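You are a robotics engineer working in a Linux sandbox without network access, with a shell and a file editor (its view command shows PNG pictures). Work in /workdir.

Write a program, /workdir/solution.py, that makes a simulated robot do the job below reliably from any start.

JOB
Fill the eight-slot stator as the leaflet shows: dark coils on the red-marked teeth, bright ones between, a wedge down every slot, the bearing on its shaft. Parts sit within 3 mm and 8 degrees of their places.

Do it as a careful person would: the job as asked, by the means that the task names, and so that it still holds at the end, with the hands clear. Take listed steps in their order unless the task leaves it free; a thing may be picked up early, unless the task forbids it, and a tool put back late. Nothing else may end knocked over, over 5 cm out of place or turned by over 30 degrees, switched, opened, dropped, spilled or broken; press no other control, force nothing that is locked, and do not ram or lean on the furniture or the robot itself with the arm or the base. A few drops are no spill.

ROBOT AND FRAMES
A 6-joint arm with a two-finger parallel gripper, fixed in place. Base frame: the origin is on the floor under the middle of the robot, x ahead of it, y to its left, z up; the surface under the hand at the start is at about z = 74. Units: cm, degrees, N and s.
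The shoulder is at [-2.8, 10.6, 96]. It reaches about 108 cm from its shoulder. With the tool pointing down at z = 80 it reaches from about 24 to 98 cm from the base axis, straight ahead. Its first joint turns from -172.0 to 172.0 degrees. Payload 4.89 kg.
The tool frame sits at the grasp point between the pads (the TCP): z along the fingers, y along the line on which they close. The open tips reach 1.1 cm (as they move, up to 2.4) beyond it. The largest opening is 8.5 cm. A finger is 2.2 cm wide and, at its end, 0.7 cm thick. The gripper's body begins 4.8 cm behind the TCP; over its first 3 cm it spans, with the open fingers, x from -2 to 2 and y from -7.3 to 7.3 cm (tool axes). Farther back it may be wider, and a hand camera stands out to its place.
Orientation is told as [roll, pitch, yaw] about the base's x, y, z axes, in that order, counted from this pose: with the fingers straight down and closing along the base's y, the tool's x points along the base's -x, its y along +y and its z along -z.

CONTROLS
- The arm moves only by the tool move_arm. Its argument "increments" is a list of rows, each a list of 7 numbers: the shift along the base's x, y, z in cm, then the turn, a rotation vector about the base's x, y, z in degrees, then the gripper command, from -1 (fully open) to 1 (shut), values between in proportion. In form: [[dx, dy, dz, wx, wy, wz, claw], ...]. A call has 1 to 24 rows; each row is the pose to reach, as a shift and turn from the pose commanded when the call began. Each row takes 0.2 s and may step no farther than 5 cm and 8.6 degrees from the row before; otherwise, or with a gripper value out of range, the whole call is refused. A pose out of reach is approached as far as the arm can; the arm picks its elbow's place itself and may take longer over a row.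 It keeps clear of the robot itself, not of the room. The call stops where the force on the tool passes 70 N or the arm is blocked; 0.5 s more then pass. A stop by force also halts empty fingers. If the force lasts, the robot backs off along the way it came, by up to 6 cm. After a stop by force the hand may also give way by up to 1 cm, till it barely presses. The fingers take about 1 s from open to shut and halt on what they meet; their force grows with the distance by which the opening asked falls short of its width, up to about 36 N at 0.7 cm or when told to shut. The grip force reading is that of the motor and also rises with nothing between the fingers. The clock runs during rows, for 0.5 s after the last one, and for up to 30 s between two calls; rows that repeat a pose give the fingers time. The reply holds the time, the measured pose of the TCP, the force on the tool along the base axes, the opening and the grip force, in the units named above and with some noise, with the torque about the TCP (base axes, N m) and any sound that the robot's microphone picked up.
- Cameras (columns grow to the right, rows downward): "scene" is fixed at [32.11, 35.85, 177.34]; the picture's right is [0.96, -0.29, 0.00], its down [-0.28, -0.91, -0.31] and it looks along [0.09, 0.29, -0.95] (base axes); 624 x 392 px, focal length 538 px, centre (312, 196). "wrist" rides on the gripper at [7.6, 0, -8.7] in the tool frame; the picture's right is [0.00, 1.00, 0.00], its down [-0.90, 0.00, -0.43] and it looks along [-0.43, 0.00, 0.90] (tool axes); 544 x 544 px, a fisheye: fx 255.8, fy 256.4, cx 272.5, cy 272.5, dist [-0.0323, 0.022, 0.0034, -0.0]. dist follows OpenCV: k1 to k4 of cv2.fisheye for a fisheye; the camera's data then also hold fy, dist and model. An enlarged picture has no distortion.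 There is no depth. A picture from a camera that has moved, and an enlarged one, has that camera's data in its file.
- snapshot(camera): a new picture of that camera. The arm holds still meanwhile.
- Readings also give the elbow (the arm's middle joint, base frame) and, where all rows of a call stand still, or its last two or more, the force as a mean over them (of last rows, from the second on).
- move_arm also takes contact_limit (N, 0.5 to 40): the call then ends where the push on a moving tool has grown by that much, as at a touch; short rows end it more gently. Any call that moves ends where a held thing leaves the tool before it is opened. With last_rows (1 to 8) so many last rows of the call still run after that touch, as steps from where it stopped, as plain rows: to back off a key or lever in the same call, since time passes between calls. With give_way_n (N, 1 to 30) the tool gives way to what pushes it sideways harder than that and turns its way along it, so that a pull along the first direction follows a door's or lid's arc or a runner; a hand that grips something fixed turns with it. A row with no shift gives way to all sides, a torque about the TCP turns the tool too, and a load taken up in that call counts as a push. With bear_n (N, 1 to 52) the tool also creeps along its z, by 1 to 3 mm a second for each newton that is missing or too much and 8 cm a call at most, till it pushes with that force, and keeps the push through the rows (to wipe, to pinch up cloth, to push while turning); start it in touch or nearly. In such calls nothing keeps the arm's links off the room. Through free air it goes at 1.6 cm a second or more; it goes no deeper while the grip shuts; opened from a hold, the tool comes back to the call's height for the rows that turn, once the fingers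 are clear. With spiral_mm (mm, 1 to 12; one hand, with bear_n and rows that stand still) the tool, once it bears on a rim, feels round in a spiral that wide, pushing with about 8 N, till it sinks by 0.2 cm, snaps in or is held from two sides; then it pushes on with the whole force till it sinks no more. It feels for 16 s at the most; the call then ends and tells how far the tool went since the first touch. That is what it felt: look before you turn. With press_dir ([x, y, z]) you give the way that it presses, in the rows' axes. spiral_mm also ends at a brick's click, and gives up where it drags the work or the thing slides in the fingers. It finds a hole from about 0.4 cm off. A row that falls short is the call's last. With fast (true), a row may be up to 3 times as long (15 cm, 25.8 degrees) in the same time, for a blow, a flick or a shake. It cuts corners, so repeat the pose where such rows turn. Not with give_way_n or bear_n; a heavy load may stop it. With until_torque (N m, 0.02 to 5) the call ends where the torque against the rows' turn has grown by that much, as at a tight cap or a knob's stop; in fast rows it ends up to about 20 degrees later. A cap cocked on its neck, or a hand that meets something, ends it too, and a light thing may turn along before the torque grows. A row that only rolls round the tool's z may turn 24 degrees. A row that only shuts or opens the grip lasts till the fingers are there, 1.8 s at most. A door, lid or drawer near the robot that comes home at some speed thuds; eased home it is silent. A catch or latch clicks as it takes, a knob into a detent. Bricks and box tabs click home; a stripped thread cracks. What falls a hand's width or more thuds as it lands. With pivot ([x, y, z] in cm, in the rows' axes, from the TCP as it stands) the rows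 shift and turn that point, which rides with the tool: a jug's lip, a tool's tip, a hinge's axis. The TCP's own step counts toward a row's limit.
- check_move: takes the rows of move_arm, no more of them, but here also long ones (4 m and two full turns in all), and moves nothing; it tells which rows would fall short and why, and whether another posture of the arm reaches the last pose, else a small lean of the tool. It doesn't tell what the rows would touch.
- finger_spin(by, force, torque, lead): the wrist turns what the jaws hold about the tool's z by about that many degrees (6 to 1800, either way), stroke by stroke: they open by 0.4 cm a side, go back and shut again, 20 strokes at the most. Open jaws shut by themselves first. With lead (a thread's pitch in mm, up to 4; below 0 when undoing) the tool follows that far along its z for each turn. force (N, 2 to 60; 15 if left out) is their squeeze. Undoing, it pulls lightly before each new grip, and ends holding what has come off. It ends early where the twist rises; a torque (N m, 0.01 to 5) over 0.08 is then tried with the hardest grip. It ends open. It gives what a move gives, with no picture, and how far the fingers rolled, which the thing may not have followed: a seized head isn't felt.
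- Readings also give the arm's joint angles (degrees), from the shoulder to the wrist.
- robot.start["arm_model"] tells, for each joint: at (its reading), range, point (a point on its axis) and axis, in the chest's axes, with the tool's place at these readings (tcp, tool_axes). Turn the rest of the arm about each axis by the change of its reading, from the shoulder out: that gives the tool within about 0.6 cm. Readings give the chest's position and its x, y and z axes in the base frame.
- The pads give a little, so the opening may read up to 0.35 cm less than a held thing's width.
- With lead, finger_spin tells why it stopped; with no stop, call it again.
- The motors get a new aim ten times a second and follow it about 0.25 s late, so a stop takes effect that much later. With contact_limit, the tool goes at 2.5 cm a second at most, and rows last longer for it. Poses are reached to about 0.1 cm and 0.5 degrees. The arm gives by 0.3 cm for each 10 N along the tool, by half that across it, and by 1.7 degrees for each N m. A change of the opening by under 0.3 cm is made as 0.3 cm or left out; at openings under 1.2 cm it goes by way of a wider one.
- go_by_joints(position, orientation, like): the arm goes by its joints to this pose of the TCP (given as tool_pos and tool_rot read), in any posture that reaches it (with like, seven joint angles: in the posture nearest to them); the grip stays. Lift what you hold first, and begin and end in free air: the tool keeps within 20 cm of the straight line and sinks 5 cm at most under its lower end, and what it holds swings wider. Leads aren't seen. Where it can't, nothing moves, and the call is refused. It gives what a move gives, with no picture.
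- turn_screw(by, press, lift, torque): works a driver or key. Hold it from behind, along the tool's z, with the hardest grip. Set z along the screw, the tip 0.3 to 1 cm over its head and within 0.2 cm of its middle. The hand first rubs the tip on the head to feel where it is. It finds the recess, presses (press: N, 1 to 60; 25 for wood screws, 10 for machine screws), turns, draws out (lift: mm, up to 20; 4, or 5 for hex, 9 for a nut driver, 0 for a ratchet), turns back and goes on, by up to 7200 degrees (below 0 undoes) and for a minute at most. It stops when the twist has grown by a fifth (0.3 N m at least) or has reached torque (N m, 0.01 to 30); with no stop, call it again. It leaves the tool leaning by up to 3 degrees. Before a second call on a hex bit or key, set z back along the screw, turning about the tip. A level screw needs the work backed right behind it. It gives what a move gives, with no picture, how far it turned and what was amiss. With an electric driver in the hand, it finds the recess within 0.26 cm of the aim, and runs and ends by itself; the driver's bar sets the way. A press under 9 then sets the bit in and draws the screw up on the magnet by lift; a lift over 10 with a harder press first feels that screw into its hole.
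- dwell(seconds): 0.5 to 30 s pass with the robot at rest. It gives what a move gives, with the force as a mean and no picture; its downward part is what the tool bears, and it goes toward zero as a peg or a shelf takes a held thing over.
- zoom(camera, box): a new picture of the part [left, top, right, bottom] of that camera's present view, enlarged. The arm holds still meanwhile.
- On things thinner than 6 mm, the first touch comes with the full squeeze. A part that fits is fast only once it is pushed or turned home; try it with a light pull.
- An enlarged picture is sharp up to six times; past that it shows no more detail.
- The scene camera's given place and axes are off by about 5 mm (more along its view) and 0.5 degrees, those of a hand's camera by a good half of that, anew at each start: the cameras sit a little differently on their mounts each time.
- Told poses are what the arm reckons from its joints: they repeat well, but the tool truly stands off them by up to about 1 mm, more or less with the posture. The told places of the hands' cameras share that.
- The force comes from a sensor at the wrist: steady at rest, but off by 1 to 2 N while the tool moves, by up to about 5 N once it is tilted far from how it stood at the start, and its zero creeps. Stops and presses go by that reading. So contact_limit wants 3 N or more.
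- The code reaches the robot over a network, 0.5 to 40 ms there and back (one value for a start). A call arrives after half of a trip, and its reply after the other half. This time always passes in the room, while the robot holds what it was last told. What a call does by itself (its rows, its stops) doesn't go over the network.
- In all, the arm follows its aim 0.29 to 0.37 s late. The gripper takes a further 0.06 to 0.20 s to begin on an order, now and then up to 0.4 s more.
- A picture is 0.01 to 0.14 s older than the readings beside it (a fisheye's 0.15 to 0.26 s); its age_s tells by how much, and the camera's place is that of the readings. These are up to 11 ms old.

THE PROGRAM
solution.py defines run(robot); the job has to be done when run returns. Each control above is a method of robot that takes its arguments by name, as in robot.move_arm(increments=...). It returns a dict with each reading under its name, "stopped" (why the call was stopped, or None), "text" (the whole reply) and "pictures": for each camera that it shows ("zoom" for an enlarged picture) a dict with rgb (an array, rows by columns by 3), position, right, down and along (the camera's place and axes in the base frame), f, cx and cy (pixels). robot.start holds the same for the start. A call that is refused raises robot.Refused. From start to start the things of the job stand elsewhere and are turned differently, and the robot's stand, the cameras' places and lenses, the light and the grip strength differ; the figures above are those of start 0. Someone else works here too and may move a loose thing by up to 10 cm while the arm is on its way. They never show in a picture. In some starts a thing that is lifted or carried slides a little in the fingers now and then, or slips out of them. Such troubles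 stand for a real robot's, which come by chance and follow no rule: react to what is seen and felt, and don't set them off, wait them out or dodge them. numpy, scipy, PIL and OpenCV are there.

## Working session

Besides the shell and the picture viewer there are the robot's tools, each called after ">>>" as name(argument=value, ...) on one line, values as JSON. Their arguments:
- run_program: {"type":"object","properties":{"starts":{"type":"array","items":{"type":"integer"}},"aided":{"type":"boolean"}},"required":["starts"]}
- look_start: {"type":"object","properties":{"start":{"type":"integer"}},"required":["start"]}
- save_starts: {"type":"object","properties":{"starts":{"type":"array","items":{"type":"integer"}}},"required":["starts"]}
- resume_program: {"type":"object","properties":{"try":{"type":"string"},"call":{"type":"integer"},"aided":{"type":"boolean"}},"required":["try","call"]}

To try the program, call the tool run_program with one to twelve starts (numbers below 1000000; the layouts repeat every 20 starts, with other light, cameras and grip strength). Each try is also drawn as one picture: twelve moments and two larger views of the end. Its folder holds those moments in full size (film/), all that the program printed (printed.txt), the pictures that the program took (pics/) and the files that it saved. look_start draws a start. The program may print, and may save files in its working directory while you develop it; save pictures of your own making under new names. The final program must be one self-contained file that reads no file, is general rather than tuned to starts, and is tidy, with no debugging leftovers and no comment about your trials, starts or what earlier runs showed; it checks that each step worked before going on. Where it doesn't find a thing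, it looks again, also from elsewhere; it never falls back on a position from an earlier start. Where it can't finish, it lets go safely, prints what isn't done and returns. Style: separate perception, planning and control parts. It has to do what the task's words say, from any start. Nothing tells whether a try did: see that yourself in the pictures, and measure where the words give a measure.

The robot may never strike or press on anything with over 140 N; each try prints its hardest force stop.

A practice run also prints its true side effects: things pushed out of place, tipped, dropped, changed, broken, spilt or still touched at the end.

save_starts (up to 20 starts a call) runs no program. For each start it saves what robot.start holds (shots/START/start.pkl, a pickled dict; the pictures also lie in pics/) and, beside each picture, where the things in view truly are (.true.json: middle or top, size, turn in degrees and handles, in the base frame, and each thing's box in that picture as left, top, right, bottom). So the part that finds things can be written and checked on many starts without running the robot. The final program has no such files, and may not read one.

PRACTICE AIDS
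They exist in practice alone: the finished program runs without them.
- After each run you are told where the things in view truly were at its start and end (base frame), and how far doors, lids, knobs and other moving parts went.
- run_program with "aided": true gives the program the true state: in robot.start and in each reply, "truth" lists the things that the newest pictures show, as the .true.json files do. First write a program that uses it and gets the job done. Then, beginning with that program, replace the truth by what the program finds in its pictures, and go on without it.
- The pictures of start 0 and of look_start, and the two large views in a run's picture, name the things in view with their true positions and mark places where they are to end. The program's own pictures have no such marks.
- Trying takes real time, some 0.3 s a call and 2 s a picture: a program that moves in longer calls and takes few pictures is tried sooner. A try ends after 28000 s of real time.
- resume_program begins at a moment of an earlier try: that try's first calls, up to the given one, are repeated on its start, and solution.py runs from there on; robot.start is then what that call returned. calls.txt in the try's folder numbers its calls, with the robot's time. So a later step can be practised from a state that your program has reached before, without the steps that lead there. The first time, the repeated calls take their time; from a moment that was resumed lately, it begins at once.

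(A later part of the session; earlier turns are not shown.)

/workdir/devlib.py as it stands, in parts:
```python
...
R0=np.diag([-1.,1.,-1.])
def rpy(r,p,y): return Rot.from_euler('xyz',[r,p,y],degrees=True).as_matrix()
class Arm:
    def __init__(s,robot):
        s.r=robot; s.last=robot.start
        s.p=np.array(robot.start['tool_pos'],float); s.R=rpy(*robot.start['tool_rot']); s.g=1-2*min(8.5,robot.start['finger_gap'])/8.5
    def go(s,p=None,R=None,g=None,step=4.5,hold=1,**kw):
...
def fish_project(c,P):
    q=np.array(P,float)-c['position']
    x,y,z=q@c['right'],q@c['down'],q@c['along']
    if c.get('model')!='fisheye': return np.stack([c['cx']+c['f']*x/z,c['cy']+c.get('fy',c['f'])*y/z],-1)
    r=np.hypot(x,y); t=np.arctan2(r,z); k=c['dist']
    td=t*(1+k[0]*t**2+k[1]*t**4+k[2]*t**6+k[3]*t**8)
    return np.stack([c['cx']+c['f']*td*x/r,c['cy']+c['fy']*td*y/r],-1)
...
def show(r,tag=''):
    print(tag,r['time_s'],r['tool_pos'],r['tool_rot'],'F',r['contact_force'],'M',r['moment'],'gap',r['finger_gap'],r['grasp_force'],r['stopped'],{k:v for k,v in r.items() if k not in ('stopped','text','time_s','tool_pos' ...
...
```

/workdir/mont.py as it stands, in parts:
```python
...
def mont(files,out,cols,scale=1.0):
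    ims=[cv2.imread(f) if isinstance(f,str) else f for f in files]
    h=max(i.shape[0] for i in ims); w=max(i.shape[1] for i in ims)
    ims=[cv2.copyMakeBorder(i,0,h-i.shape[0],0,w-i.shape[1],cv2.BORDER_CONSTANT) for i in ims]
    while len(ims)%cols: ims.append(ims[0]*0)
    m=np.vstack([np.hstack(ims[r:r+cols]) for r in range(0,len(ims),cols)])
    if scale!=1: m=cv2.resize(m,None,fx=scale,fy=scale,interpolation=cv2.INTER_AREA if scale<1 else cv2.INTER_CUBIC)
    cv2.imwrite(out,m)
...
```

View /workdir/pics/m.png

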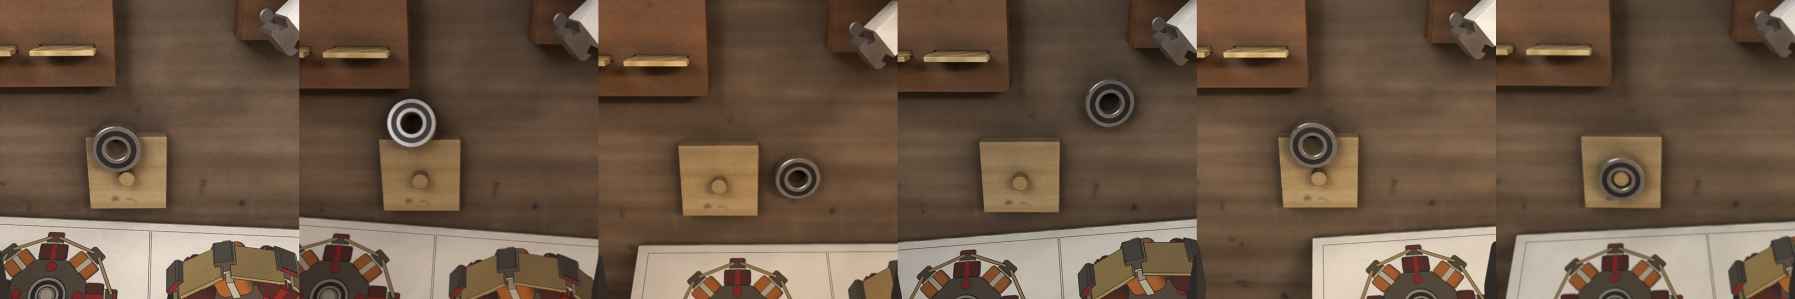

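View /workdir/pics/scenes1.png

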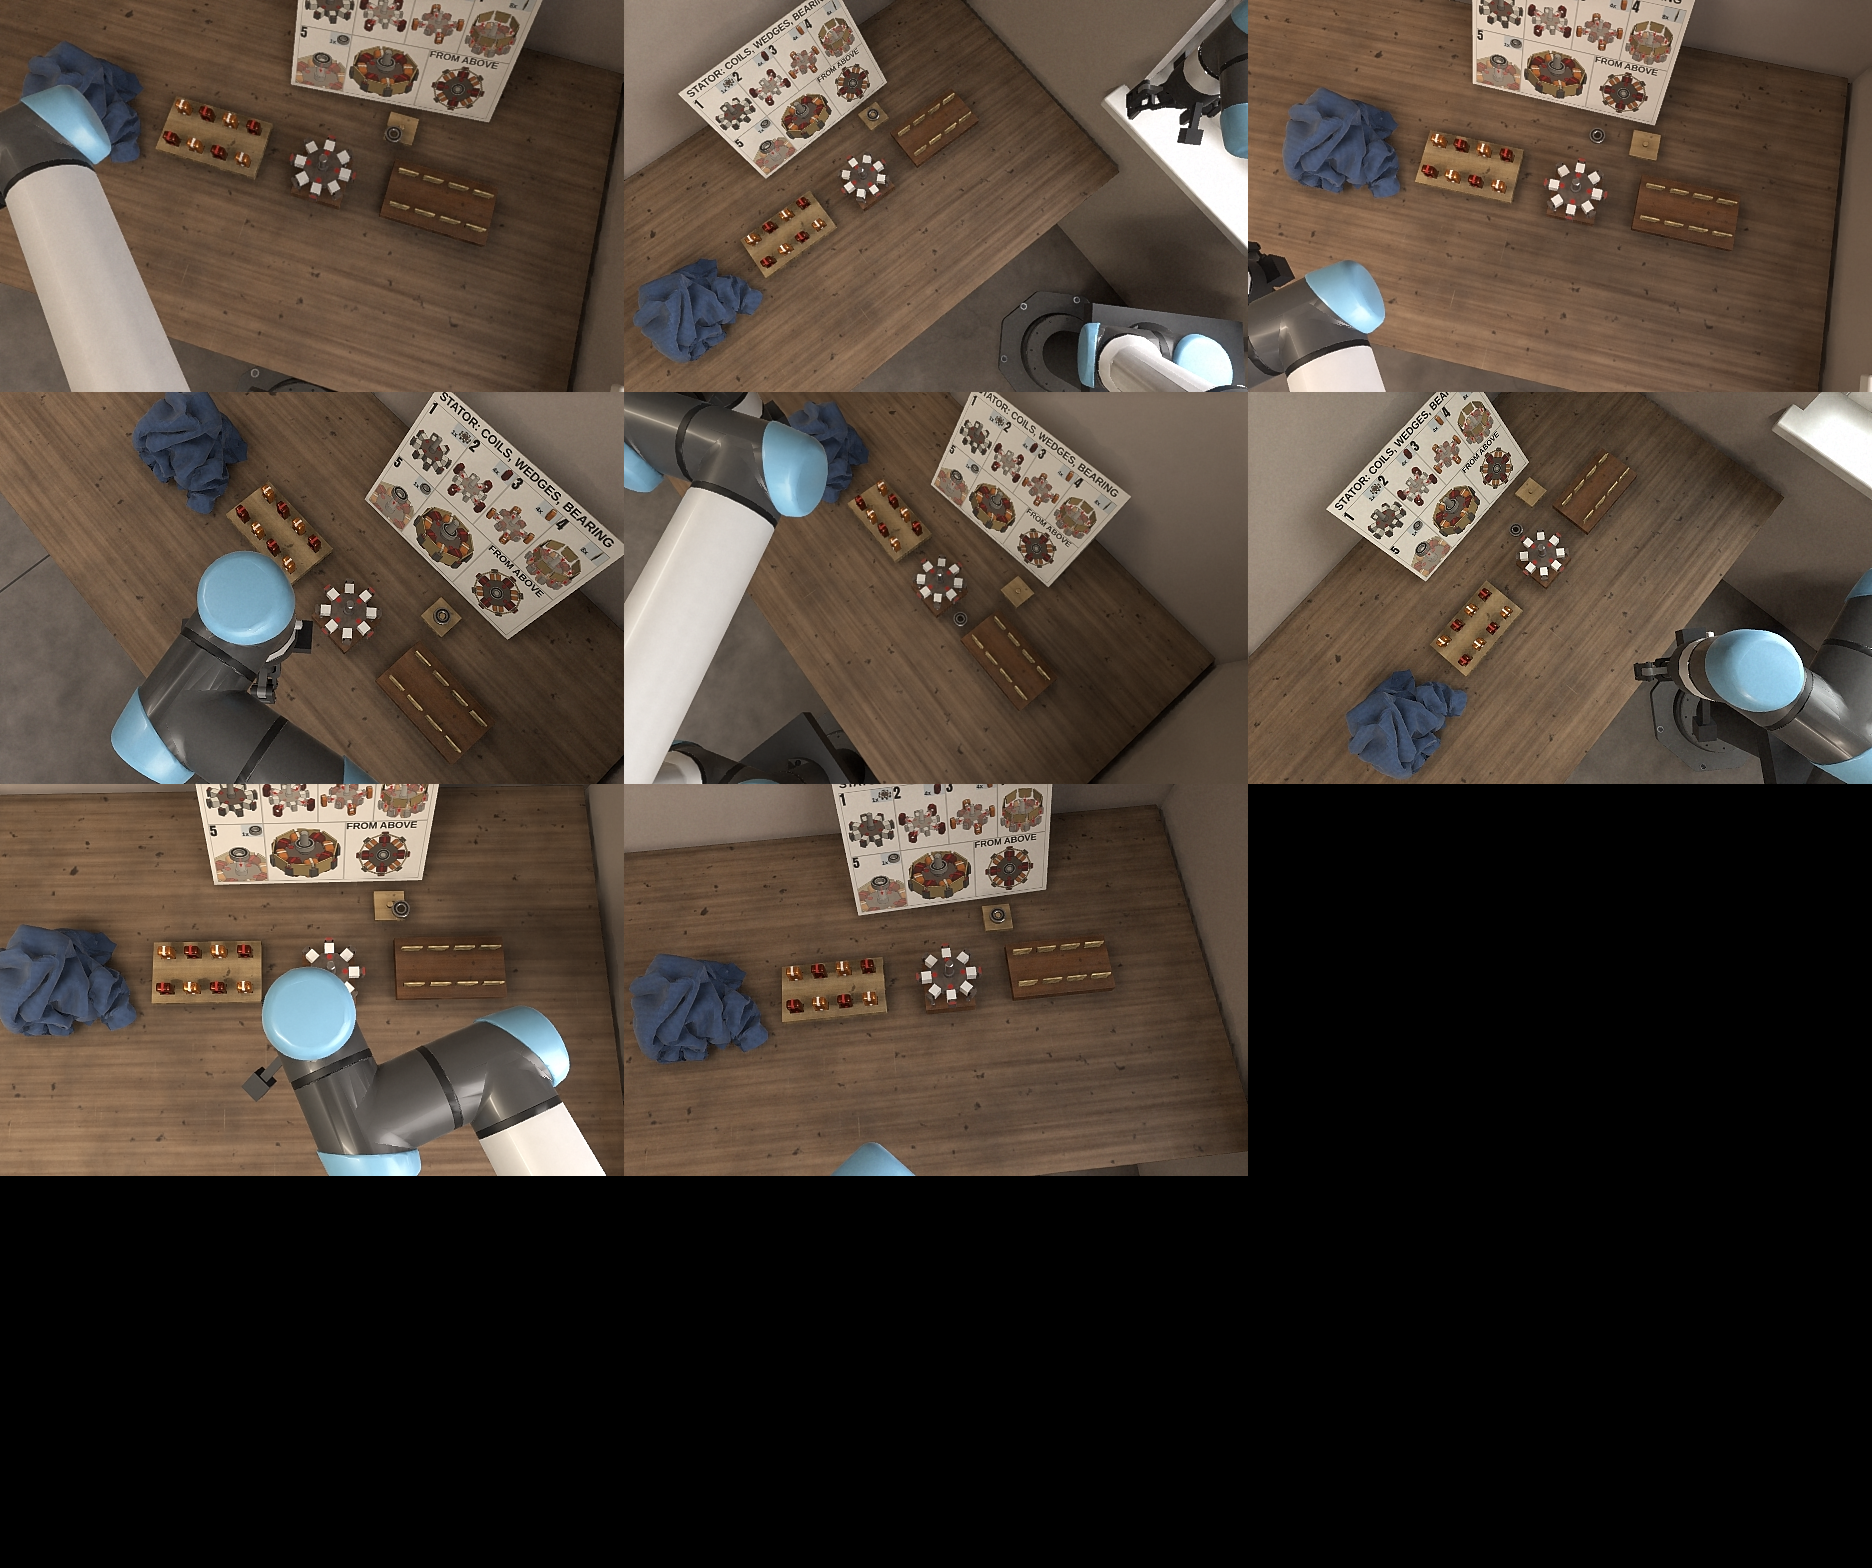

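>>> save_starts(starts=[20,21,22,23,24,25,26,27,28,29,30,31,32,33,34,35,36,37,38,39])

```text
shots/20: start.pkl, pics/000_scene.true.json, pics/000_wrist.true.json
shots/21: start.pkl, pics/000_scene.true.json, pics/000_wrist.true.json
shots/22: start.pkl, pics/000_scene.true.json, pics/000_wrist.true.json
shots/23: start.pkl, pics/000_scene.true.json, pics/000_wrist.true.json
shots/24: start.pkl, pics/000_scene.true.json, pics/000_wrist.true.json
shots/25: start.pkl, pics/000_scene.true.json, pics/000_wrist.true.json
shots/26: start.pkl, pics/000_scene.true.json, pics/000_wrist.true.json
shots/27: start.pkl, pics/000_scene.true.json, pics/000_wrist.true.json
shots/28: start.pkl, pics/000_scene.true.json, pics/000_wrist.true.json
shots/29: start.pkl, pics/000_scene.true.json, pics/000_wrist.true.json
shots/30: start.pkl, pics/000_scene.true.json, pics/000_wrist.true.json
shots/31: start.pkl, pics/000_scene.true.json, pics/000_wrist.true.json
shots/32: start.pkl, pics/000_scene.true.json, pics/000_wrist.true.json
shots/33: start.pkl, pics/000_scene.true.json, pics/000_wrist.true.json
shots/34: start.pkl, pics/000_scene.true.json, pics/000_wrist.true.json
shots/35: start.pkl, pics/000_scene.true.json, pics/000_wrist.true.json
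shots/36: start.pkl, pics/000_scene.true.json, pics/000_wrist.true.json
shots/37: start.pkl, pics/000_scene.true.json, pics/000_wrist.true.json
shots/38: start.pkl, pics/000_scene.true.json, pics/000_wrist.true.json
shots/39: start.pkl, pics/000_scene.true.json, pics/000_wrist.true.json
```

>>> save_starts(starts=[40,41,42,43,44,45,46,47,48,49,50,51,52,53,54,55,56,57,58,59])

```text
shots/40: start.pkl, pics/000_scene.true.json, pics/000_wrist.true.json
shots/41: start.pkl, pics/000_scene.true.json, pics/000_wrist.true.json
shots/42: start.pkl, pics/000_scene.true.json, pics/000_wrist.true.json
shots/43: start.pkl, pics/000_scene.true.json, pics/000_wrist.true.json
shots/44: start.pkl, pics/000_scene.true.json, pics/000_wrist.true.json
shots/45: start.pkl, pics/000_scene.true.json, pics/000_wrist.true.json
shots/46: start.pkl, pics/000_scene.true.json, pics/000_wrist.true.json
shots/47: start.pkl, pics/000_scene.true.json, pics/000_wrist.true.json
shots/48: start.pkl, pics/000_scene.true.json, pics/000_wrist.true.json
shots/49: start.pkl, pics/000_scene.true.json, pics/000_wrist.true.json
shots/50: start.pkl, pics/000_scene.true.json, pics/000_wrist.true.json
shots/51: start.pkl, pics/000_scene.true.json, pics/000_wrist.true.json
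shots/52: start.pkl, pics/000_scene.true.json, pics/000_wrist.true.json
shots/53: start.pkl, pics/000_scene.true.json, pics/000_wrist.true.json
shots/54: start.pkl, pics/000_scene.true.json, pics/000_wrist.true.json
shots/55: start.pkl, pics/000_scene.true.json, pics/000_wrist.true.json
shots/56: start.pkl, pics/000_scene.true.json, pics/000_wrist.true.json
shots/57: start.pkl, pics/000_scene.true.json, pics/000_wrist.true.json
shots/58: start.pkl, pics/000_scene.true.json, pics/000_wrist.true.json
shots/59: start.pkl, pics/000_scene.true.json, pics/000_wrist.true.json
```

```bash
cd /workdir; cat > kit.py <<'E'
import json,pickle,numpy as np
from devlib import rpy
def kit(s):
    th={}
    for c in ('scene','wrist'):
        for t in json.load(open(f'shots/{s%20}/pics/000_{c}.true.json'))['things']: th[(t['name'],tuple(t['centre']))]=t
    T=list(th.values()); co=[t for t in T if 'coil' in t['name']]
    c=np.mean([t['centre'] for t in co],0); yaw=co[0]['yaw']; K=rpy(0,0,yaw)
    S=c+K@[-2,-23.5,0]; S[2]=83.3
    return S,K,yaw
def start(s): return pickle.load(open(f'shots/{s}/start.pkl','rb'))
E
cat > an4.py <<'E'
from kit import *; from devlib import *; from mont import mont
ims=[]
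for s in range(60):
    S,K,yaw=kit(s); st=start(s); c=st['pictures']['wrist']
    V,U=np.meshgrid(np.arange(36,-36,-.25),np.arange(19,-9,-.25))
    P=S+np.stack([U,V,U*0-4.5],-1)@K.T; u=fish_project(c,P).astype(np.float32)
    im=cv2.remap(c['rgb'],u[...,0],u[...,1],cv2.INTER_LINEAR)[...,::-1].copy(); cv2.putText(im,str(s),(2,12),0,.5,(0,255,0)); ims.append(im)
    Rt=rpy(*st['tool_rot'])@R0
    if s%4==0: print(s,(Rt.T@(c['position']-st['tool_pos'])).round(2),(Rt.T@c['along']).round(2),c['f'],c['rgb'].shape,st['pictures']['scene']['rgb'].shape,st['tool_pos'],st['finger_gap'])
mont(ims,'pics/m.png',6)
E
python3 an4.py
```

```text
0 [ 7.61 -0.06 -8.62] [-0.43  0.    0.9 ] 255.8 (544, 544, 3) (392, 624, 3) [40.46, 46.05, 114.86] 8.52
4 [ 7.58 -0.04 -8.61] [-0.43 -0.    0.9 ] 255.8 (544, 544, 3) (392, 624, 3) [21.67, 44.5, 113.26] 8.51
8 [ 7.62 -0.04 -8.63] [-0.43  0.    0.9 ] 255.8 (544, 544, 3) (392, 624, 3) [44.06, 44.46, 109.05] 8.53
12 [ 7.65  0.05 -8.62] [-0.43  0.    0.9 ] 255.8 (544, 544, 3) (392, 624, 3) [35.56, 49.89, 108.4] 8.53
16 [ 7.7  -0.02 -8.58] [-0.43  0.    0.9 ] 255.8 (544, 544, 3) (392, 624, 3) [41.41, 37.83, 116.05] 8.51
20 [ 7.62 -0.04 -8.61] [-0.43 -0.    0.9 ] 255.8 (544, 544, 3) (392, 624, 3) [-1.78, 47.85, 111.48] 8.52
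24 [ 7.59  0.04 -8.62] [-0.43  0.    0.9 ] 255.8 (544, 544, 3) (392, 624, 3) [54.99, 10.87, 106.38] 8.51
28 [ 7.59  0.02 -8.58] [-0.43 -0.    0.9 ] 255.8 (544, 544, 3) (392, 624, 3) [-0.61, 55.45, 116.11] 8.51
32 [ 7.57  0.   -8.61] [-0.43 -0.    0.9 ] 255.8 (544, 544, 3) (392, 624, 3) [55.66, -6.47, 105.95] 8.52
36 [ 7.57 -0.03 -8.63] [-0.43 -0.    0.9 ] 255.8 (544, 544, 3) (392, 624, 3) [55.91, 4.34, 110.92] 8.51
40 [ 7.63  0.06 -8.62] [-0.43 -0.    0.9 ] 255.8 (544, 544, 3) (392, 624, 3) [37.37, 42.68, 108.07] 8.51
44 [ 7.66 -0.03 -8.61] [-0.43  0.    0.9 ] 255.8 (544, 544, 3) (392, 624, 3) [39.07, 40.07, 108.3] 8.52
48 [ 7.59 -0.05 -8.62] [-0.43  0.    0.9 ] 255.8 (544, 544, 3) (392, 624, 3) [44.13, 42.28, 109.51] 8.52
52 [ 7.61  0.05 -8.63] [-0.43  0.    0.9 ] 255.8 (544, 544, 3) (392, 624, 3) [50.45, 19.63, 115.39] 8.52
56 [ 7.7  -0.02 -8.62] [-0.43  0.    0.9 ] 255.8 (544, 544, 3) (392, 624, 3) [51.46, 3.08, 111.29] 8.52
```

View /workdir/pics/m.png

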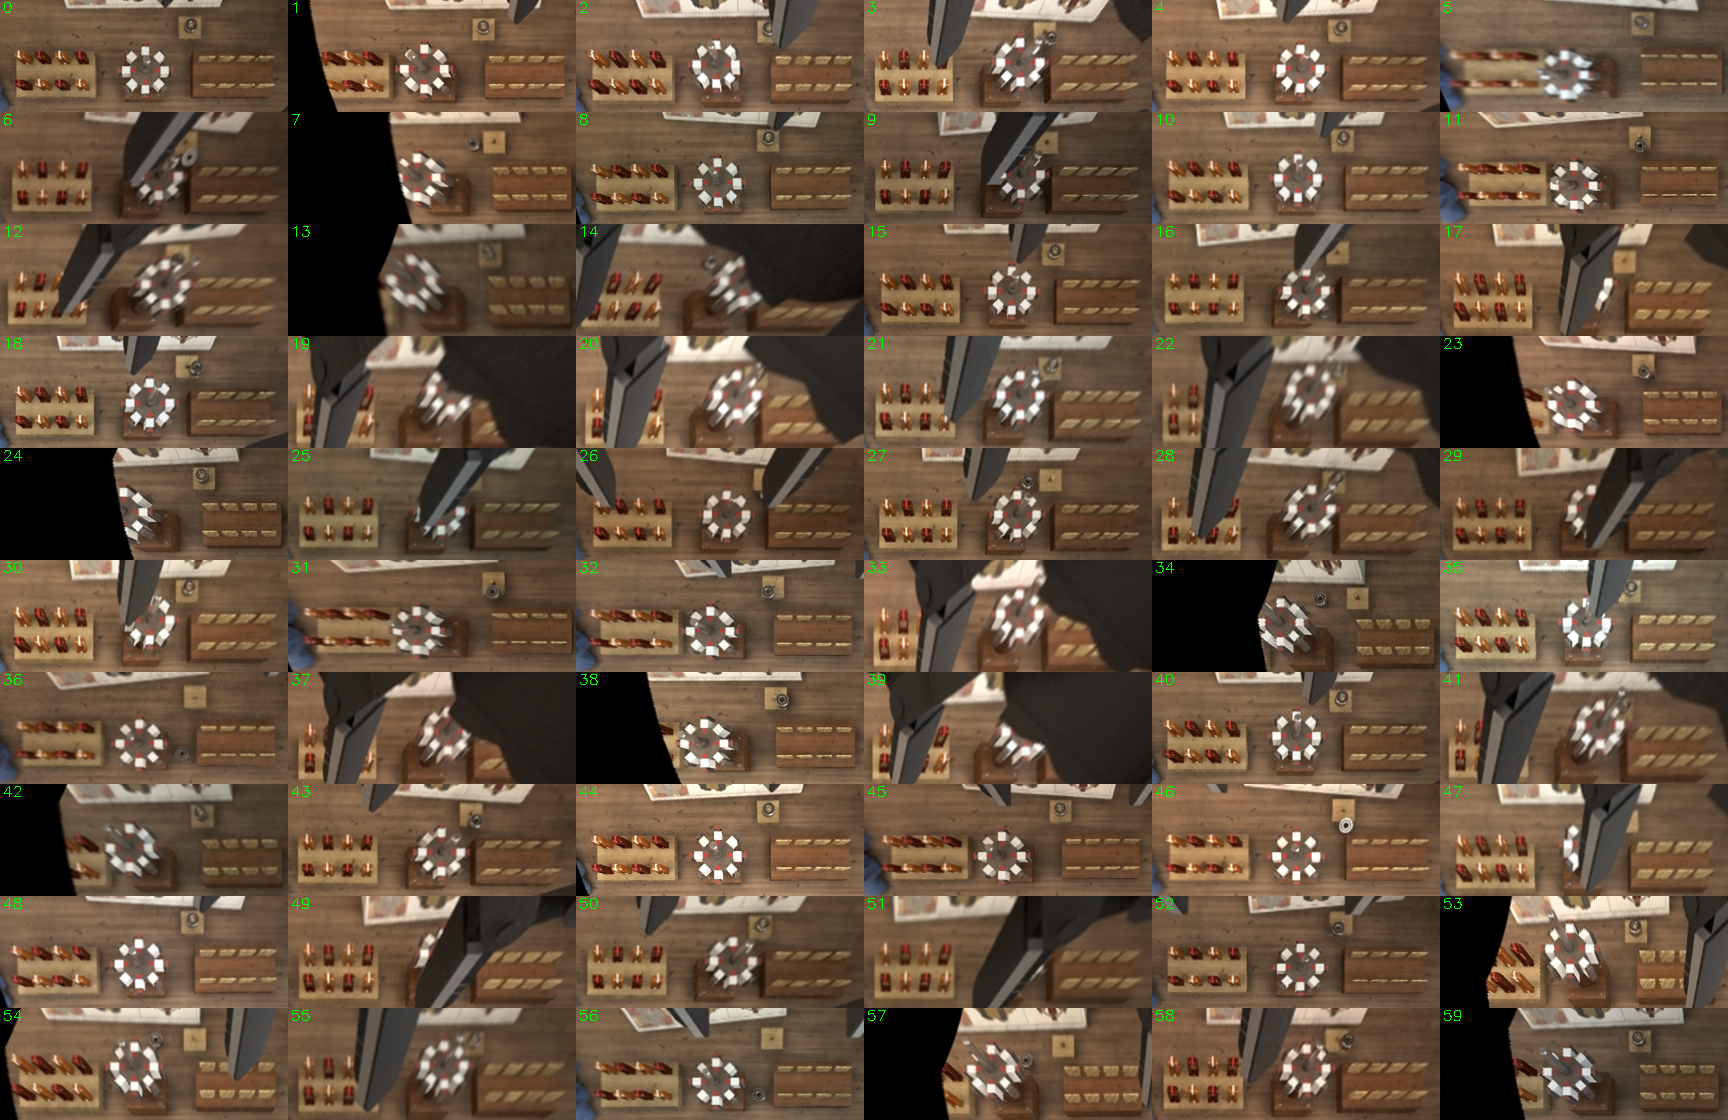

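```bash
mkdir -p /workdir/src; cd /workdir; cat > src/a_head.py <<'E'
"""Fills the eight-slot stator: dark coils, bright coils, wedges, then the bearing.

Lengths are in cm, angles in degrees, forces in N. Poses are 4x4 matrices in the base frame.
The hand's frame has its origin at the TCP, y along the closing line and z from the finger
tips towards the wrist; the hand camera stands on its -x side.
"""
import itertools
from collections import namedtuple

import cv2
import numpy as np
from scipy.ndimage import map_coordinates
from scipy.optimize import least_squares
from scipy.spatial.transform import Rotation

# ======================================================================================
# Dimensions of the kit and of the hand
# ======================================================================================

TABLE_Z = 74.0
STATOR_HEIGHT = 9.3         # top of the teeth over the table
TRAY_FLOOR = 1.2            # foot of a part in its tray over the table
TRAY_TOP = 2.2              # below this height a tray may hide the parts in it

HUB_RADIUS = 3.4
LINER_END = 5.24
LINER_HALF_WIDTH = 0.82
TOOTH_TIP = 6.28
TOOTH_HEIGHT = 2.1
GROOVE_RADIUS = 5.43
SHAFT_TOP = 5.2
SHAFT_SHOULDER = 1.2

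COIL_HALF = np.array([0.78, 1.29, 2.2])     # along the window's axis, across it, upright
COIL_WINDOW = np.array([0.87, 1.15])
WEDGE_HALF = np.array([1.9, 0.145, 1.6])    # width, thickness, height
WEDGE_HEAD = 1.1
WEDGE_BODY_HALF_WIDTH = 1.69
WEDGE_CHAMFER = 0.3
BEARING_HALF = np.array([1.75, 1.75, 0.55])

MAX_GAP = 8.5
PAD_HALF_WIDTH = 1.1
TIP_LENGTH = 2.35           # finger tips beyond the TCP at the openings used here

UP = np.array([0.0, 0.0, 1.0])


# ======================================================================================
# Geometry
# ======================================================================================

def frame(x=0.0, y=0.0, z=0.0, roll=0.0, pitch=0.0, yaw=0.0):
    pose = np.eye(4)
    pose[:3, :3] = Rotation.from_euler('xyz', [roll, pitch, yaw], degrees=True).as_matrix()
    pose[:3, 3] = x, y, z
    return pose


def twist(step):
    """The pose for a shift and a rotation vector."""
    pose = np.eye(4)
    pose[:3, :3] = Rotation.from_rotvec(step[3:], degrees=True).as_matrix()
    pose[:3, 3] = step[:3]
    return pose


def untwist(pose):
    return np.r_[pose[:3, 3], Rotation.from_matrix(pose[:3, :3]).as_rotvec(degrees=True)]


def inverse(pose):
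    return np.linalg.inv(pose)


def apply(pose, points):
    return np.asarray(points, float) @ pose[:3, :3].T + pose[:3, 3]


def place(pose):
    return pose[:3, 3]


def shifted(pose, by):
    """The pose moved along the base's axes."""
    return frame(*by) @ pose


def heading(vector):
    return np.degrees(np.arctan2(vector[1], vector[0]))


def wrap(angle):
    return (angle + 180.0) % 360.0 - 180.0


def unit(vectors):
    return vectors / (np.linalg.norm(vectors, axis=-1, keepdims=True) + 1e-12)


def level_distance(a, b):
    return np.linalg.norm((np.asarray(a) - b)[..., :2], axis=-1)

E
cat > src/b_shapes.py <<'E'

# ======================================================================================
# Perception: what the things look like
# ======================================================================================

# Each edge is looked for in a mix of log R, G and B that is higher on its inner side.
COPPER, WHITE, RED, RED_TAPE, BAMBOO, SEAL, CREASE = range(7)
CHANNELS = np.array([[0.7, 0.0, -0.7], [0.0, 0.0, 0.7], [0.8, -0.8, 0.0], [1.2, -0.4, 0.0],
                     [-0.4, 1.8, -0.4], [-0.33, -0.33, -0.33], [0.7, 0.7, 0.7]], np.float32)

Edges = namedtuple('Edges', 'point tangent outward channel')


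def select(edges, keep):
    return Edges(*(field[keep] for field in edges))


def join(parts):
    return Edges(*(np.concatenate(fields) for fields in zip(*parts)))


def along_outline(corners, spacing):
    """Evenly spaced points and tangents on a closed polygon."""
    sides = np.roll(corners, -1, axis=0) - corners
    lengths = np.linalg.norm(sides, axis=1)
    ends = np.cumsum(lengths)
    at = np.arange(spacing / 2, ends[-1], spacing)
    side = np.searchsorted(ends, at)
    share = 1 - (ends[side] - at) / lengths[side]
    return corners[side] + share[:, None] * sides[side], unit(sides[side])


class Shape:
    """A thing's edges: the outlines of its convex solids and the marks on its faces."""

    def __init__(self, spacing):
        self.spacing = spacing
        self.solids = []
        self.marks = []
        self.facing = np.zeros((0, 4))

    def add_solid(self, points, channel):
        self.solids.append((np.array(points, float), channel))

    def add_mark(self, points, tangents, outward, channel, normal, min_facing=0.25):
        """A mark shows where the cosine between its normal and the sight line is enough."""
        count = len(points)
        tangents, outward = (np.broadcast_to(v, (count, 3)) for v in (tangents, outward))
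        self.marks.append(Edges(points, tangents, outward, np.full(count, channel)))
        self.facing = np.vstack([self.facing, np.tile([*normal, min_facing], (count, 1))])

    def add_line(self, start, end, outward, channel, normal, count=None, min_facing=0.25):
        start, end = np.array(start, float), np.array(end, float)
        count = count or max(2, round(np.linalg.norm(end - start) / self.spacing))
        points = start + np.outer((np.arange(count) + 0.5) / count, end - start)
        self.add_mark(points, unit(end - start), outward, channel, normal, min_facing)

    def add_circle(self, centre, radius, channel, inner_side=1, normal=UP):
        turn = np.linspace(0, 2 * np.pi, max(12, round(6.3 * radius / self.spacing)), False)
        radial = np.c_[np.cos(turn), np.sin(turn), 0 * turn]
        self.add_mark(centre + radius * radial, np.cross(UP, radial), inner_side * radial,
                      channel, normal)

    def add_patch(self, pose, x0, x1, half_width, channel):
        """A rectangle that faces up."""
        def line(a, b, outward):
            a, b = np.array(a), np.array(b)
            ends = apply(pose, [a + 0.1 * (b - a), b - 0.1 * (b - a)])
            self.add_line(*ends, pose[:3, :3] @ outward, channel, UP)
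        for x, side in ((x0, -1), (x1, 1)):
            line((x, -half_width, 0), (x, half_width, 0), (side, 0, 0))
            line((x0, side * half_width, 0), (x1, side * half_width, 0), (0, side, 0))

    def edges(self, eye):
        """The edges that show from a point given in the thing's frame."""
        found = []
        if self.marks:
            marks = join(self.marks)
            facing = (unit(eye - marks.point) * self.facing[:, :3]).sum(1)
            found.append(select(marks, facing > self.facing[:, 3]))
        sight = -unit(eye)
        right = unit(np.cross(sight, [0.31, 0.57, 0.76]))
        axes = np.array([right, np.cross(sight, right), sight])

        def flatten(points):
            seen = (points - eye) @ axes.T
            return (100 * seen[:, :2] / seen[:, 2:]).astype(np.float32)

        hulls = [solid[cv2.convexHull(flatten(solid), returnPoints=False).ravel()]
                 for solid, _ in self.solids]
        for hull, (solid, channel) in zip(hulls, self.solids):
            points, tangents = along_outline(hull, self.spacing)
            outward = unit(np.cross(tangents, points - eye))
            outward *= np.sign((outward * (points - solid.mean(0))).sum(1))[:, None]
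            keep = np.ones(len(points), bool)
            for other in (flatten(h) for h in hulls if h is not hull):
                keep &= [cv2.pointPolygonTest(other, tuple(p.tolist()), False) < 0
                         for p in flatten(points + 0.03 * outward)]
            found.append(select(Edges(points, tangents, outward,
                                      np.full(len(points), channel)), keep))
        return join(found)


def mirrored(points):
    """The points with all their mirror images in x and y."""
    return [np.multiply(p, (sx, sy, 1)) for p in points for sx in (-1, 1) for sy in (-1, 1)]


def stator_shape(liners=True, red_marks=True):
    """Origin on the axis, level with the top of the teeth; x along a red-marked tooth."""
    shape = Shape(0.3)
    for tooth in range(8):
        pose = frame(yaw=45 * tooth)
        if liners:
            shape.add_patch(pose, HUB_RADIUS, LINER_END, LINER_HALF_WIDTH, WHITE)
        if red_marks and tooth % 2 == 0:
            shape.add_patch(pose, 5.902, 6.215, 0.606, RED)
            shape.add_circle(apply(pose, (2.744, 0, 0)), 0.476, RED)
    return shape


def coil_shape(tape):
    """Origin in the middle of the window, x along the window's axis."""
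    shape = Shape(0.15)
    corner, fillet = 0.75, 0.2
    half = COIL_HALF - (0.02, 0.0, 0.04)
    quarter = np.radians(np.linspace(0, 90, 7))
    body = []
    for a, b, side in itertools.product(quarter, quarter, (-1, 1)):
        radius = corner - fillet + fillet * np.cos(b)
        body.append((half[0] - fillet + fillet * np.sin(b), half[1] - corner + radius * np.cos(a),
                     side * (half[2] - corner + radius * np.sin(a))))
    shape.add_solid(mirrored(body), COPPER)
    face, top = COIL_HALF[0], COIL_HALF[2] - 0.02
    wide, high = COIL_WINDOW
    for end, side in itertools.product((-1, 1), repeat=2):
        shape.add_line((-0.45, 0.2 * side, top * end), (0.45, 0.2 * side, top * end),
                       (0, side, 0), tape, (0, 0, end))
        shape.add_line((face * side, -0.16, top * end), (face * side, 0.16, top * end),
                       (side, 0, 0), tape, (0.6 * -side, 0, 0.8 * end), 5, 0.75)
        shape.add_line((face * side, -0.16, high * end), (face * side, 0.16, high * end),
                       (0, 0, -end), tape, (side, 0, 0), 5)
        for edge in (-1, 1):
            shape.add_line((face * side, 0.24 * edge, 1.3 * end),
                           (face * side, 0.24 * edge, 1.85 * end), (0, edge, 0), tape, (side, 0, 0))
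        shape.add_line((0.5 * side, wide * end, -1.0), (0.5 * side, wide * end, 1.0),
                       (0, -end, 0), COPPER, (side, 0, 0), min_facing=0.9)
    return shape


def wedge_shape():
    """Origin in the middle of the wedge, y across its thickness, the broad head up."""
    shape = Shape(0.1)
    width, thick, top = WEDGE_HALF
    body, shoulder = WEDGE_BODY_HALF_WIDTH, top - WEDGE_HEAD
    shape.add_solid(mirrored([(width, thick, top), (width, thick, shoulder)]), BAMBOO)
    shape.add_solid(mirrored([(body, thick, shoulder), (body, thick, WEDGE_CHAMFER - top),
                              (body - WEDGE_CHAMFER, thick, -top)]), BAMBOO)
    for side in (-1, 1):
        shape.add_line((width * side, -0.09, top), (width * side, 0.09, top), (side, 0, 0),
                       CREASE, (side, 0, 0), 3)
    return shape


def bearing_shape():
    """Origin in the middle of the bearing; its mark is the dark seal between the steel rings."""
    shape = Shape(0.2)
    top = BEARING_HALF[2] * UP
    shape.add_circle(top, 1.46, SEAL)
    shape.add_circle(top, 1.06, SEAL, inner_side=-1)
    return shape

E
cat > src/c_vision.py <<'E'

# ======================================================================================
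# Perception: pictures, searching and fitting
# ======================================================================================

Fit = namedtuple('Fit', 'pose support')
Match = namedtuple('Match', 'edges pixel normal found')


class View:
    """A picture with the pose and lens of its camera (x right, y down, z along the sight)."""

    def __init__(self, rgb, pose, focal, centre, distortion=None):
        self.rgb, self.pose = rgb, pose
        self.focal, self.centre, self.distortion = np.array(focal), np.array(centre), distortion
        self.hand = None

    @classmethod
    def of(cls, picture):
        pose = np.eye(4)
        axes = np.column_stack([picture[key] for key in ('right', 'down', 'along')])
        pose[:3, :3] = Rotation.from_matrix(axes).as_matrix()
        pose[:3, 3] = picture['position']
        return cls(picture['rgb'], pose, (picture['f'], picture.get('fy', picture['f'])),
                   (picture['cx'], picture['cy']),
                   picture['dist'] if picture.get('model') == 'fisheye' else None)

    def project(self, points, pose=None):
        pose = self.pose if pose is None else pose
        seen = (np.asarray(points, float) - place(pose)) @ pose[:3, :3]
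        flat, depth = seen[..., :2], seen[..., 2:]
        if self.distortion is None:
            return self.centre + self.focal * flat / np.maximum(depth, 1e-3)
        angle = np.arctan2(np.linalg.norm(flat, axis=-1, keepdims=True), depth)
        bent = angle * (1 + sum(k * angle ** (2 * i + 2) for i, k in enumerate(self.distortion)))
        return self.centre + self.focal * bent * unit(flat)

    def shows(self, pixels, margin=0):
        size = np.array(self.rgb.shape[1::-1])
        return ((pixels >= margin) & (pixels <= size - 1 - margin)).all(-1)

    def colours(self, pixels):
        rows_columns = [pixels[..., 1], pixels[..., 0]]
        return np.stack([map_coordinates(self.rgb[..., c], rows_columns, np.float32, 1, 'nearest')
                         for c in range(3)], -1)

    def plan(self, centre, half, scale):
        """The picture redrawn as seen straight down, at `scale` pixels a cm at centre's height."""
        middle = round(half * scale)
        steps = np.arange(-middle, middle + 1) / scale
        x, y = np.meshgrid(steps, -steps)
        pixels = self.project(np.dstack([x, y, 0 * x]) + centre).astype(np.float32)
        eye = place(self.pose)
        excess = self.focal[0] / np.linalg.norm(eye - centre) / scale
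        source = cv2.GaussianBlur(self.rgb, (0, 0), 0.4 * excess) if excess > 1.5 else self.rgb
        rgb = cv2.remap(source, pixels, None, cv2.INTER_LINEAR)
        offset = (eye - centre)[:2] * (scale, -scale)
        return View(rgb, frame(*eye, roll=180), [scale * (eye[2] - centre[2])] * 2, middle + offset)

    def ground(self, pixels, z):
        """The points at height z that the pixels of an undistorted picture show."""
        flat = (np.asarray(pixels) - self.centre) / self.focal
        rays = np.concatenate([flat, np.ones_like(flat[..., :1])], -1) @ self.pose[:3, :3].T
        return place(self.pose) + rays * (z - self.pose[2, 3]) / rays[..., 2:]


def log_colour(rgb):
    return np.log(rgb.astype(np.float32) + 10)


def visible_edges(view, shape, pose, floor):
    """A thing's edges above the height `floor`, with their pixels and outward normals."""
    edges = shape.edges(apply(inverse(pose), place(view.pose)))
    edges = select(edges, apply(pose, edges.point)[:, 2] > floor)
    pixel, ahead, out = (view.project(apply(pose, edges.point + 0.01 * step))
                         for step in (0, edges.tangent, edges.outward))
    normal = unit((ahead - pixel)[:, ::-1] * (1, -1))
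    normal *= np.sign((normal * (out - pixel)).sum(1))[:, None]
    return edges, pixel, normal


def direction_weights(normal):
    """Weights that keep one long straight edge from outvoting the short ones across it."""
    alike = (normal @ normal.T) ** 8
    weights = alike.sum(1) ** -0.7
    return weights / max(weights.sum(), 1e-9)


def match_edges(view, shape, pose, reach, floor):
    """Looks for each edge within `reach` cm across its expected place."""
    edges, pixel, normal = visible_edges(view, shape, pose, floor)
    scale = view.focal[0] / np.linalg.norm(place(pose) - place(view.pose))
    span = max(reach * scale, 2.0) + 2.5
    inside = view.shows(pixel, span)
    edges, pixel, normal = select(edges, inside), pixel[inside], normal[inside]
    steps = np.arange(-round(2 * span), round(2 * span) + 1) / 2
    line = pixel[:, None] + steps[:, None] * normal[:, None]
    sideways = normal[:, None, ::-1] * (1, -1)
    profile = sum(view.colours(line + k * sideways) for k in (-1.5, 0, 1.5)) / 3
    level = np.einsum('nsc,nc->ns', log_colour(profile), CHANNELS[edges.channel])
    drop = level[:, :-6] - level[:, 6:]
    drop = np.where(edges.channel[:, None] == CREASE, np.abs(drop), drop)
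    steps, rows = steps[3:-3], np.arange(len(pixel))
    peak = (drop * (1 - 0.4 * (steps / span) ** 2)).argmax(1)
    found = (drop[rows, peak] > 0.1) & (peak > 0) & (peak < len(steps) - 1)
    change = np.linalg.norm(profile[:, 2:-4] - profile[:, 4:-2], axis=2)
    change *= np.abs(steps - steps[peak, None]) <= 2
    change = np.maximum(change - 0.5 * change.max(1, keepdims=True), 0)
    offset = (change @ steps) / (change.sum(1) + 1e-9)
    return Match(edges, pixel + offset[:, None] * normal, normal, found)


def misfit(view, match, pose, camera=None):
    """How many pixels each edge lies off the place where it was found."""
    pixel = view.project(apply(pose, match.edges.point), camera)
    return ((pixel - match.pixel) * match.normal).sum(1)


def support(view, shape, pose, floor=-np.inf, tolerance=0.04):
    """The share of a thing's edges that the picture bears out."""
    match = match_edges(view, shape, pose, 1.5 * tolerance, floor)
    if len(match.found) < 12:
        return 0.0
    scale = view.focal[0] / np.linalg.norm(place(pose) - place(view.pose))
    close = np.abs(misfit(view, match, pose)) < max(tolerance * scale, 1.0)
    return float(direction_weights(match.normal) @ (match.found & close))


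def fit(views, shape, guess, spread, floor=-np.inf, reaches=(0.3, 0.2, 0.12, 0.06, 0.04)):
    """Refines a pose; `spread` tells how far it may be off along and about its own axes."""
    spread = np.array(spread, float)
    step = np.zeros(6)
    probes = np.diag([1e-3, 1e-3, 1e-3, 1e-2, 1e-2, 1e-2])
    for reach in reaches:
        matches = [match_edges(view, shape, guess @ twist(step), reach, floor) for view in views]
        if sum(match.found.sum() for match in matches) < 8:
            return Fit(guess, 0.0)
        shares = np.concatenate([direction_weights(m.normal) * m.found for m in matches])
        width = np.concatenate([
            np.full(len(m.found), max(0.6, 0.25 * reach * view.focal[0]
                                      / np.linalg.norm(place(guess) - place(view.pose))))
            for view, m in zip(views, matches)])

        def errors(at):
            pose = guess @ twist(at)
            return np.concatenate([misfit(v, m, pose) for v, m in zip(views, matches)])

        error = errors(step)
        slope = np.column_stack([(errors(step + p) - error) / p.max() for p in probes]) * spread
        scaled = start = step / spread
        for _ in range(6):
            left = error + slope @ (scaled - start)
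            weighted = slope.T * (30 * shares / (width ** 2 + left ** 2))
            scaled = scaled - np.linalg.solve(weighted @ slope + np.eye(6), weighted @ left + scaled)
        step = scaled * spread
    pose = guess @ twist(step)
    return Fit(pose, float(np.mean([support(view, shape, pose, floor) for view in views])))


def edge_responses(rgb, channel):
    """For each of 16 directions, how clearly the channel falls that way near each pixel."""
    level = cv2.GaussianBlur(log_colour(rgb) @ CHANNELS[channel], (0, 0), 0.7)
    gx, gy = (cv2.Sobel(level, -1, dx, 1 - dx) / 8 for dx in (1, 0))
    known = cv2.erode(rgb.max(2), np.ones((5, 5), np.uint8)) > 0
    responses = []
    for turn in np.arange(16) * np.pi / 8:
        c, s = np.float32(np.cos(turn)), np.float32(np.sin(turn))
        fall = -(c * gx + s * gy) - 1.2 * np.abs(c * gy - s * gx)
        response = np.clip(fall / 0.08, 0, 1) * known
        responses.append(0.5 * response + 0.5 * cv2.dilate(response, np.ones((3, 3), np.uint8)))
    return responses


def spot(view, shape, attitudes, centre, half, scale, floor=-np.inf, least=0.4, apart=1.5):
    """Searches a level square for a thing in any of the attitudes; the best places come first."""
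    border = round(7 * scale)
    plan = view.plan(centre, half + 7, scale)
    size = plan.rgb.shape[0] - 2 * border
    tile = round(12 * scale) if shape.solids else size
    best = np.zeros((size, size), np.float32)
    which = np.zeros((size, size), int)
    responses = {}
    for top, left in itertools.product(range(0, size, tile), repeat=2):
        area = np.s_[top:top + tile, left:left + tile]
        rows, columns = best[area].shape
        if not plan.rgb[border:, border:][area].any():
            continue
        middle = np.array([left + columns / 2, top + rows / 2]) + border
        for index, attitude in enumerate(attitudes):
            pose = shifted(attitude, plan.ground(middle, centre[2]))
            edges, pixel, normal = visible_edges(plan, shape, pose, floor)
            corner = np.rint(np.clip(pixel - middle, -border, border)).astype(int) + border
            way = np.rint(np.arctan2(normal[:, 1], normal[:, 0]) * 8 / np.pi).astype(int) % 16
            score = np.zeros((rows, columns), np.float32)
            for (x, y), channel, k, weight in zip(corner + (left, top), edges.channel, way,
                                                  direction_weights(normal)):
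                if channel not in responses:
                    responses[channel] = edge_responses(plan.rgb, channel)
                score += np.float32(weight) * responses[channel][k][y:y + rows, x:x + columns]
            which[area][score > best[area]] = index
            np.maximum(best[area], score, out=best[area])
    window = np.ones((2 * round(apart * scale) + 1,) * 2, np.uint8)
    peaks = np.argwhere((best >= cv2.dilate(best, window)) & (best > least))
    found = [Fit(shifted(attitudes[which[y, x]], plan.ground((x + border, y + border), centre[2])),
                 float(best[y, x])) for y, x in peaks]
    return sorted(found, key=lambda f: -f.support)

E
cat src/a_head.py src/b_shapes.py src/c_vision.py > core.py
cat > t1.py <<'E'
from core import *; from kit import kit,start
import time
sh=stator_shape(red_marks=False); att=[frame(yaw=a) for a in np.arange(0,45,5)]
for s in range(0,60):
    S,K,yaw=kit(s); st=start(s); out=[]
    for c in ('scene','wrist'):
        v=View.of(st['pictures'][c]); t=time.time()
        f=spot(v,sh,att,np.array([50,30,83.3]),65,4,least=.2,apart=8)
        out.append(' '.join(f"{x.support:.2f}@{np.linalg.norm(place(x.pose)-S):4.1f}" for x in f[:2]).ljust(22))
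    print(s,*out,round(time.time()-t,1), end=' | ' if s%2==0 else '\n')
E
python3 t1.py
```

```text
0 0.37@30.0 0.35@20.2    0.91@ 0.5 0.36@39.6    0.5 | 1 0.94@ 0.6 0.34@22.2    0.86@ 0.4 0.36@16.1    0.5
2 0.95@ 0.1 0.37@20.5    0.87@ 0.4 0.35@21.9    0.6 | 3 0.94@ 0.9 0.38@32.1    0.84@ 0.3 0.33@26.1    0.5
4 0.38@21.8 0.37@25.4    0.89@ 0.4 0.44@44.2    0.4 | 5 0.94@ 0.4 0.38@32.3    0.77@ 0.6 0.32@17.0    0.4
6 0.94@ 1.3 0.35@27.9    0.60@ 0.8 0.29@19.9    0.4 | 7 0.96@ 0.5 0.35@29.3    0.70@ 1.1 0.30@19.2    0.5
8 0.36@21.4 0.35@31.3    0.87@ 0.4 0.36@21.6    0.5 | 9 0.96@ 0.3 0.38@28.2    0.66@ 0.3 0.34@40.3    0.4
10 0.93@ 1.7 0.36@37.3    0.85@ 0.1 0.36@45.2    0.4 | 11 0.96@ 1.0 0.36@22.4    0.88@ 0.6 0.35@16.2    0.3
12 0.93@ 0.4 0.38@34.8    0.84@ 0.0 0.31@29.3    0.4 | 13 0.95@ 0.7 0.37@30.1    0.64@ 0.8 0.26@63.1    0.3
14 0.97@ 0.1 0.35@20.6    0.54@ 0.4 0.33@27.4    0.3 | 15 0.95@ 1.1 0.36@42.2    0.89@ 0.4 0.35@19.6    0.4
16 0.91@ 0.6 0.36@28.3    0.85@ 0.4 0.43@44.9    0.4 | 17 0.97@ 0.8 0.37@26.8    0.38@24.7 0.31@ 7.8    0.4
18 0.58@ 0.8 0.37@24.2    0.91@ 0.3 0.35@20.5    0.4 | 19 0.94@ 0.4 0.39@21.2    0.50@ 0.7 0.33@36.0    0.3
20 0.93@ 0.6 0.36@37.8    0.75@ 1.1 0.28@19.4    0.4 | 21 0.97@ 1.1 0.36@30.0    0.86@ 0.5 0.34@17.1    0.4
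22 0.94@ 0.9 0.35@18.4    0.78@ 0.4 0.34@27.3    0.4 | 23 0.94@ 0.7 0.38@31.8    0.80@ 0.9 0.27@21.8    0.3
24 0.93@ 0.8 0.36@25.1    0.46@ 0.2 0.30@24.9    0.4 | 25 0.93@ 1.5 0.38@27.2    0.50@ 0.6 0.30@19.1    0.4
26 0.92@ 0.7 0.37@24.3    0.89@ 0.7 0.34@20.3    0.4 | 27 0.80@ 1.6 0.36@16.3    0.90@ 0.6 0.35@21.5    0.4
28 0.96@ 0.4 0.35@27.3    0.84@ 0.6 0.33@27.3    0.3 | 29 0.94@ 0.2 0.34@31.6    0.48@ 0.2 0.33@26.4    0.4
30 0.90@ 1.0 0.37@20.1    0.58@ 0.1 0.37@20.9    0.4 | 31 0.97@ 0.8 0.35@21.8    0.88@ 0.6 0.37@16.3    0.3
32 0.96@ 0.3 0.36@38.4    0.90@ 0.0 0.37@17.8    0.4 | 33 0.92@ 0.3 0.36@29.8    0.81@ 0.6 0.35@29.1    0.4
34 0.95@ 0.9 0.36@28.1    0.71@ 1.3 0.29@29.2    0.4 | 35 0.61@ 0.9 0.38@32.8    0.69@ 0.1 0.36@20.2    0.4
36 0.97@ 0.5 0.38@29.2    0.92@ 0.3 0.37@18.5    0.5 | 37 0.96@ 0.5 0.38@21.6    0.65@ 1.1 0.30@27.7    0.4
38 0.96@ 0.6 0.38@20.9    0.88@ 0.3 0.29@25.3    0.4 | 39 0.93@ 0.6 0.38@30.0    0.40@ 1.3 0.31@23.7    0.5
40 0.54@ 1.3 0.37@24.8    0.85@ 0.2 0.31@19.9    0.4 | 41 0.93@ 1.1 0.34@43.4    0.82@ 0.3 0.32@35.9    0.4
42 0.94@ 0.4 0.35@24.7    0.77@ 0.4 0.29@24.2    0.4 | 43 0.95@ 0.8 0.37@26.2    0.89@ 0.6 0.33@22.3    0.3
44 0.42@ 0.3 0.35@22.0    0.89@ 0.3 0.34@16.8    0.3 | 45 0.96@ 1.3 0.35@28.0    0.91@ 0.6 0.34@24.0    0.3
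46 0.93@ 0.6 0.36@40.8    0.94@ 0.2 0.37@44.7    0.4 | 47 0.95@ 2.0 0.35@26.9    0.38@ 0.7 0.33@20.5    0.4
48 0.94@ 1.9 0.36@38.0    0.85@ 0.4 0.34@22.1    0.3 | 49 0.93@ 1.2 0.34@30.0    0.33@26.2 0.32@ 8.3    0.3
50 0.95@ 0.2 0.36@22.7    0.84@ 0.3 0.31@27.4    0.3 | 51 0.95@ 0.4 0.40@26.5    0.34@20.2 0.28@ 6.5    0.3
52 0.89@ 0.7 0.39@15.7    0.92@ 0.6 0.49@39.4    0.3 | 53 0.97@ 1.2 0.35@23.6    0.81@ 0.6 0.29@57.4    0.3
54 0.94@ 0.2 0.36@20.6    0.83@ 0.5 0.34@18.6    0.3 | 55 0.98@ 0.8 0.37@29.0    0.85@ 0.4 0.34@25.5    0.3
56 0.36@37.4 0.35@25.0    0.88@ 0.9 0.35@20.0    0.3 | 57 0.95@ 0.8 0.38@29.5    0.72@ 1.1 0.28@30.1    0.4
58 0.96@ 0.8 0.37@23.9    0.88@ 0.3 0.33@27.2    0.4 | 59 0.96@ 1.2 0.36@20.2    0.78@ 0.4 0.31@25.3    0.5
```

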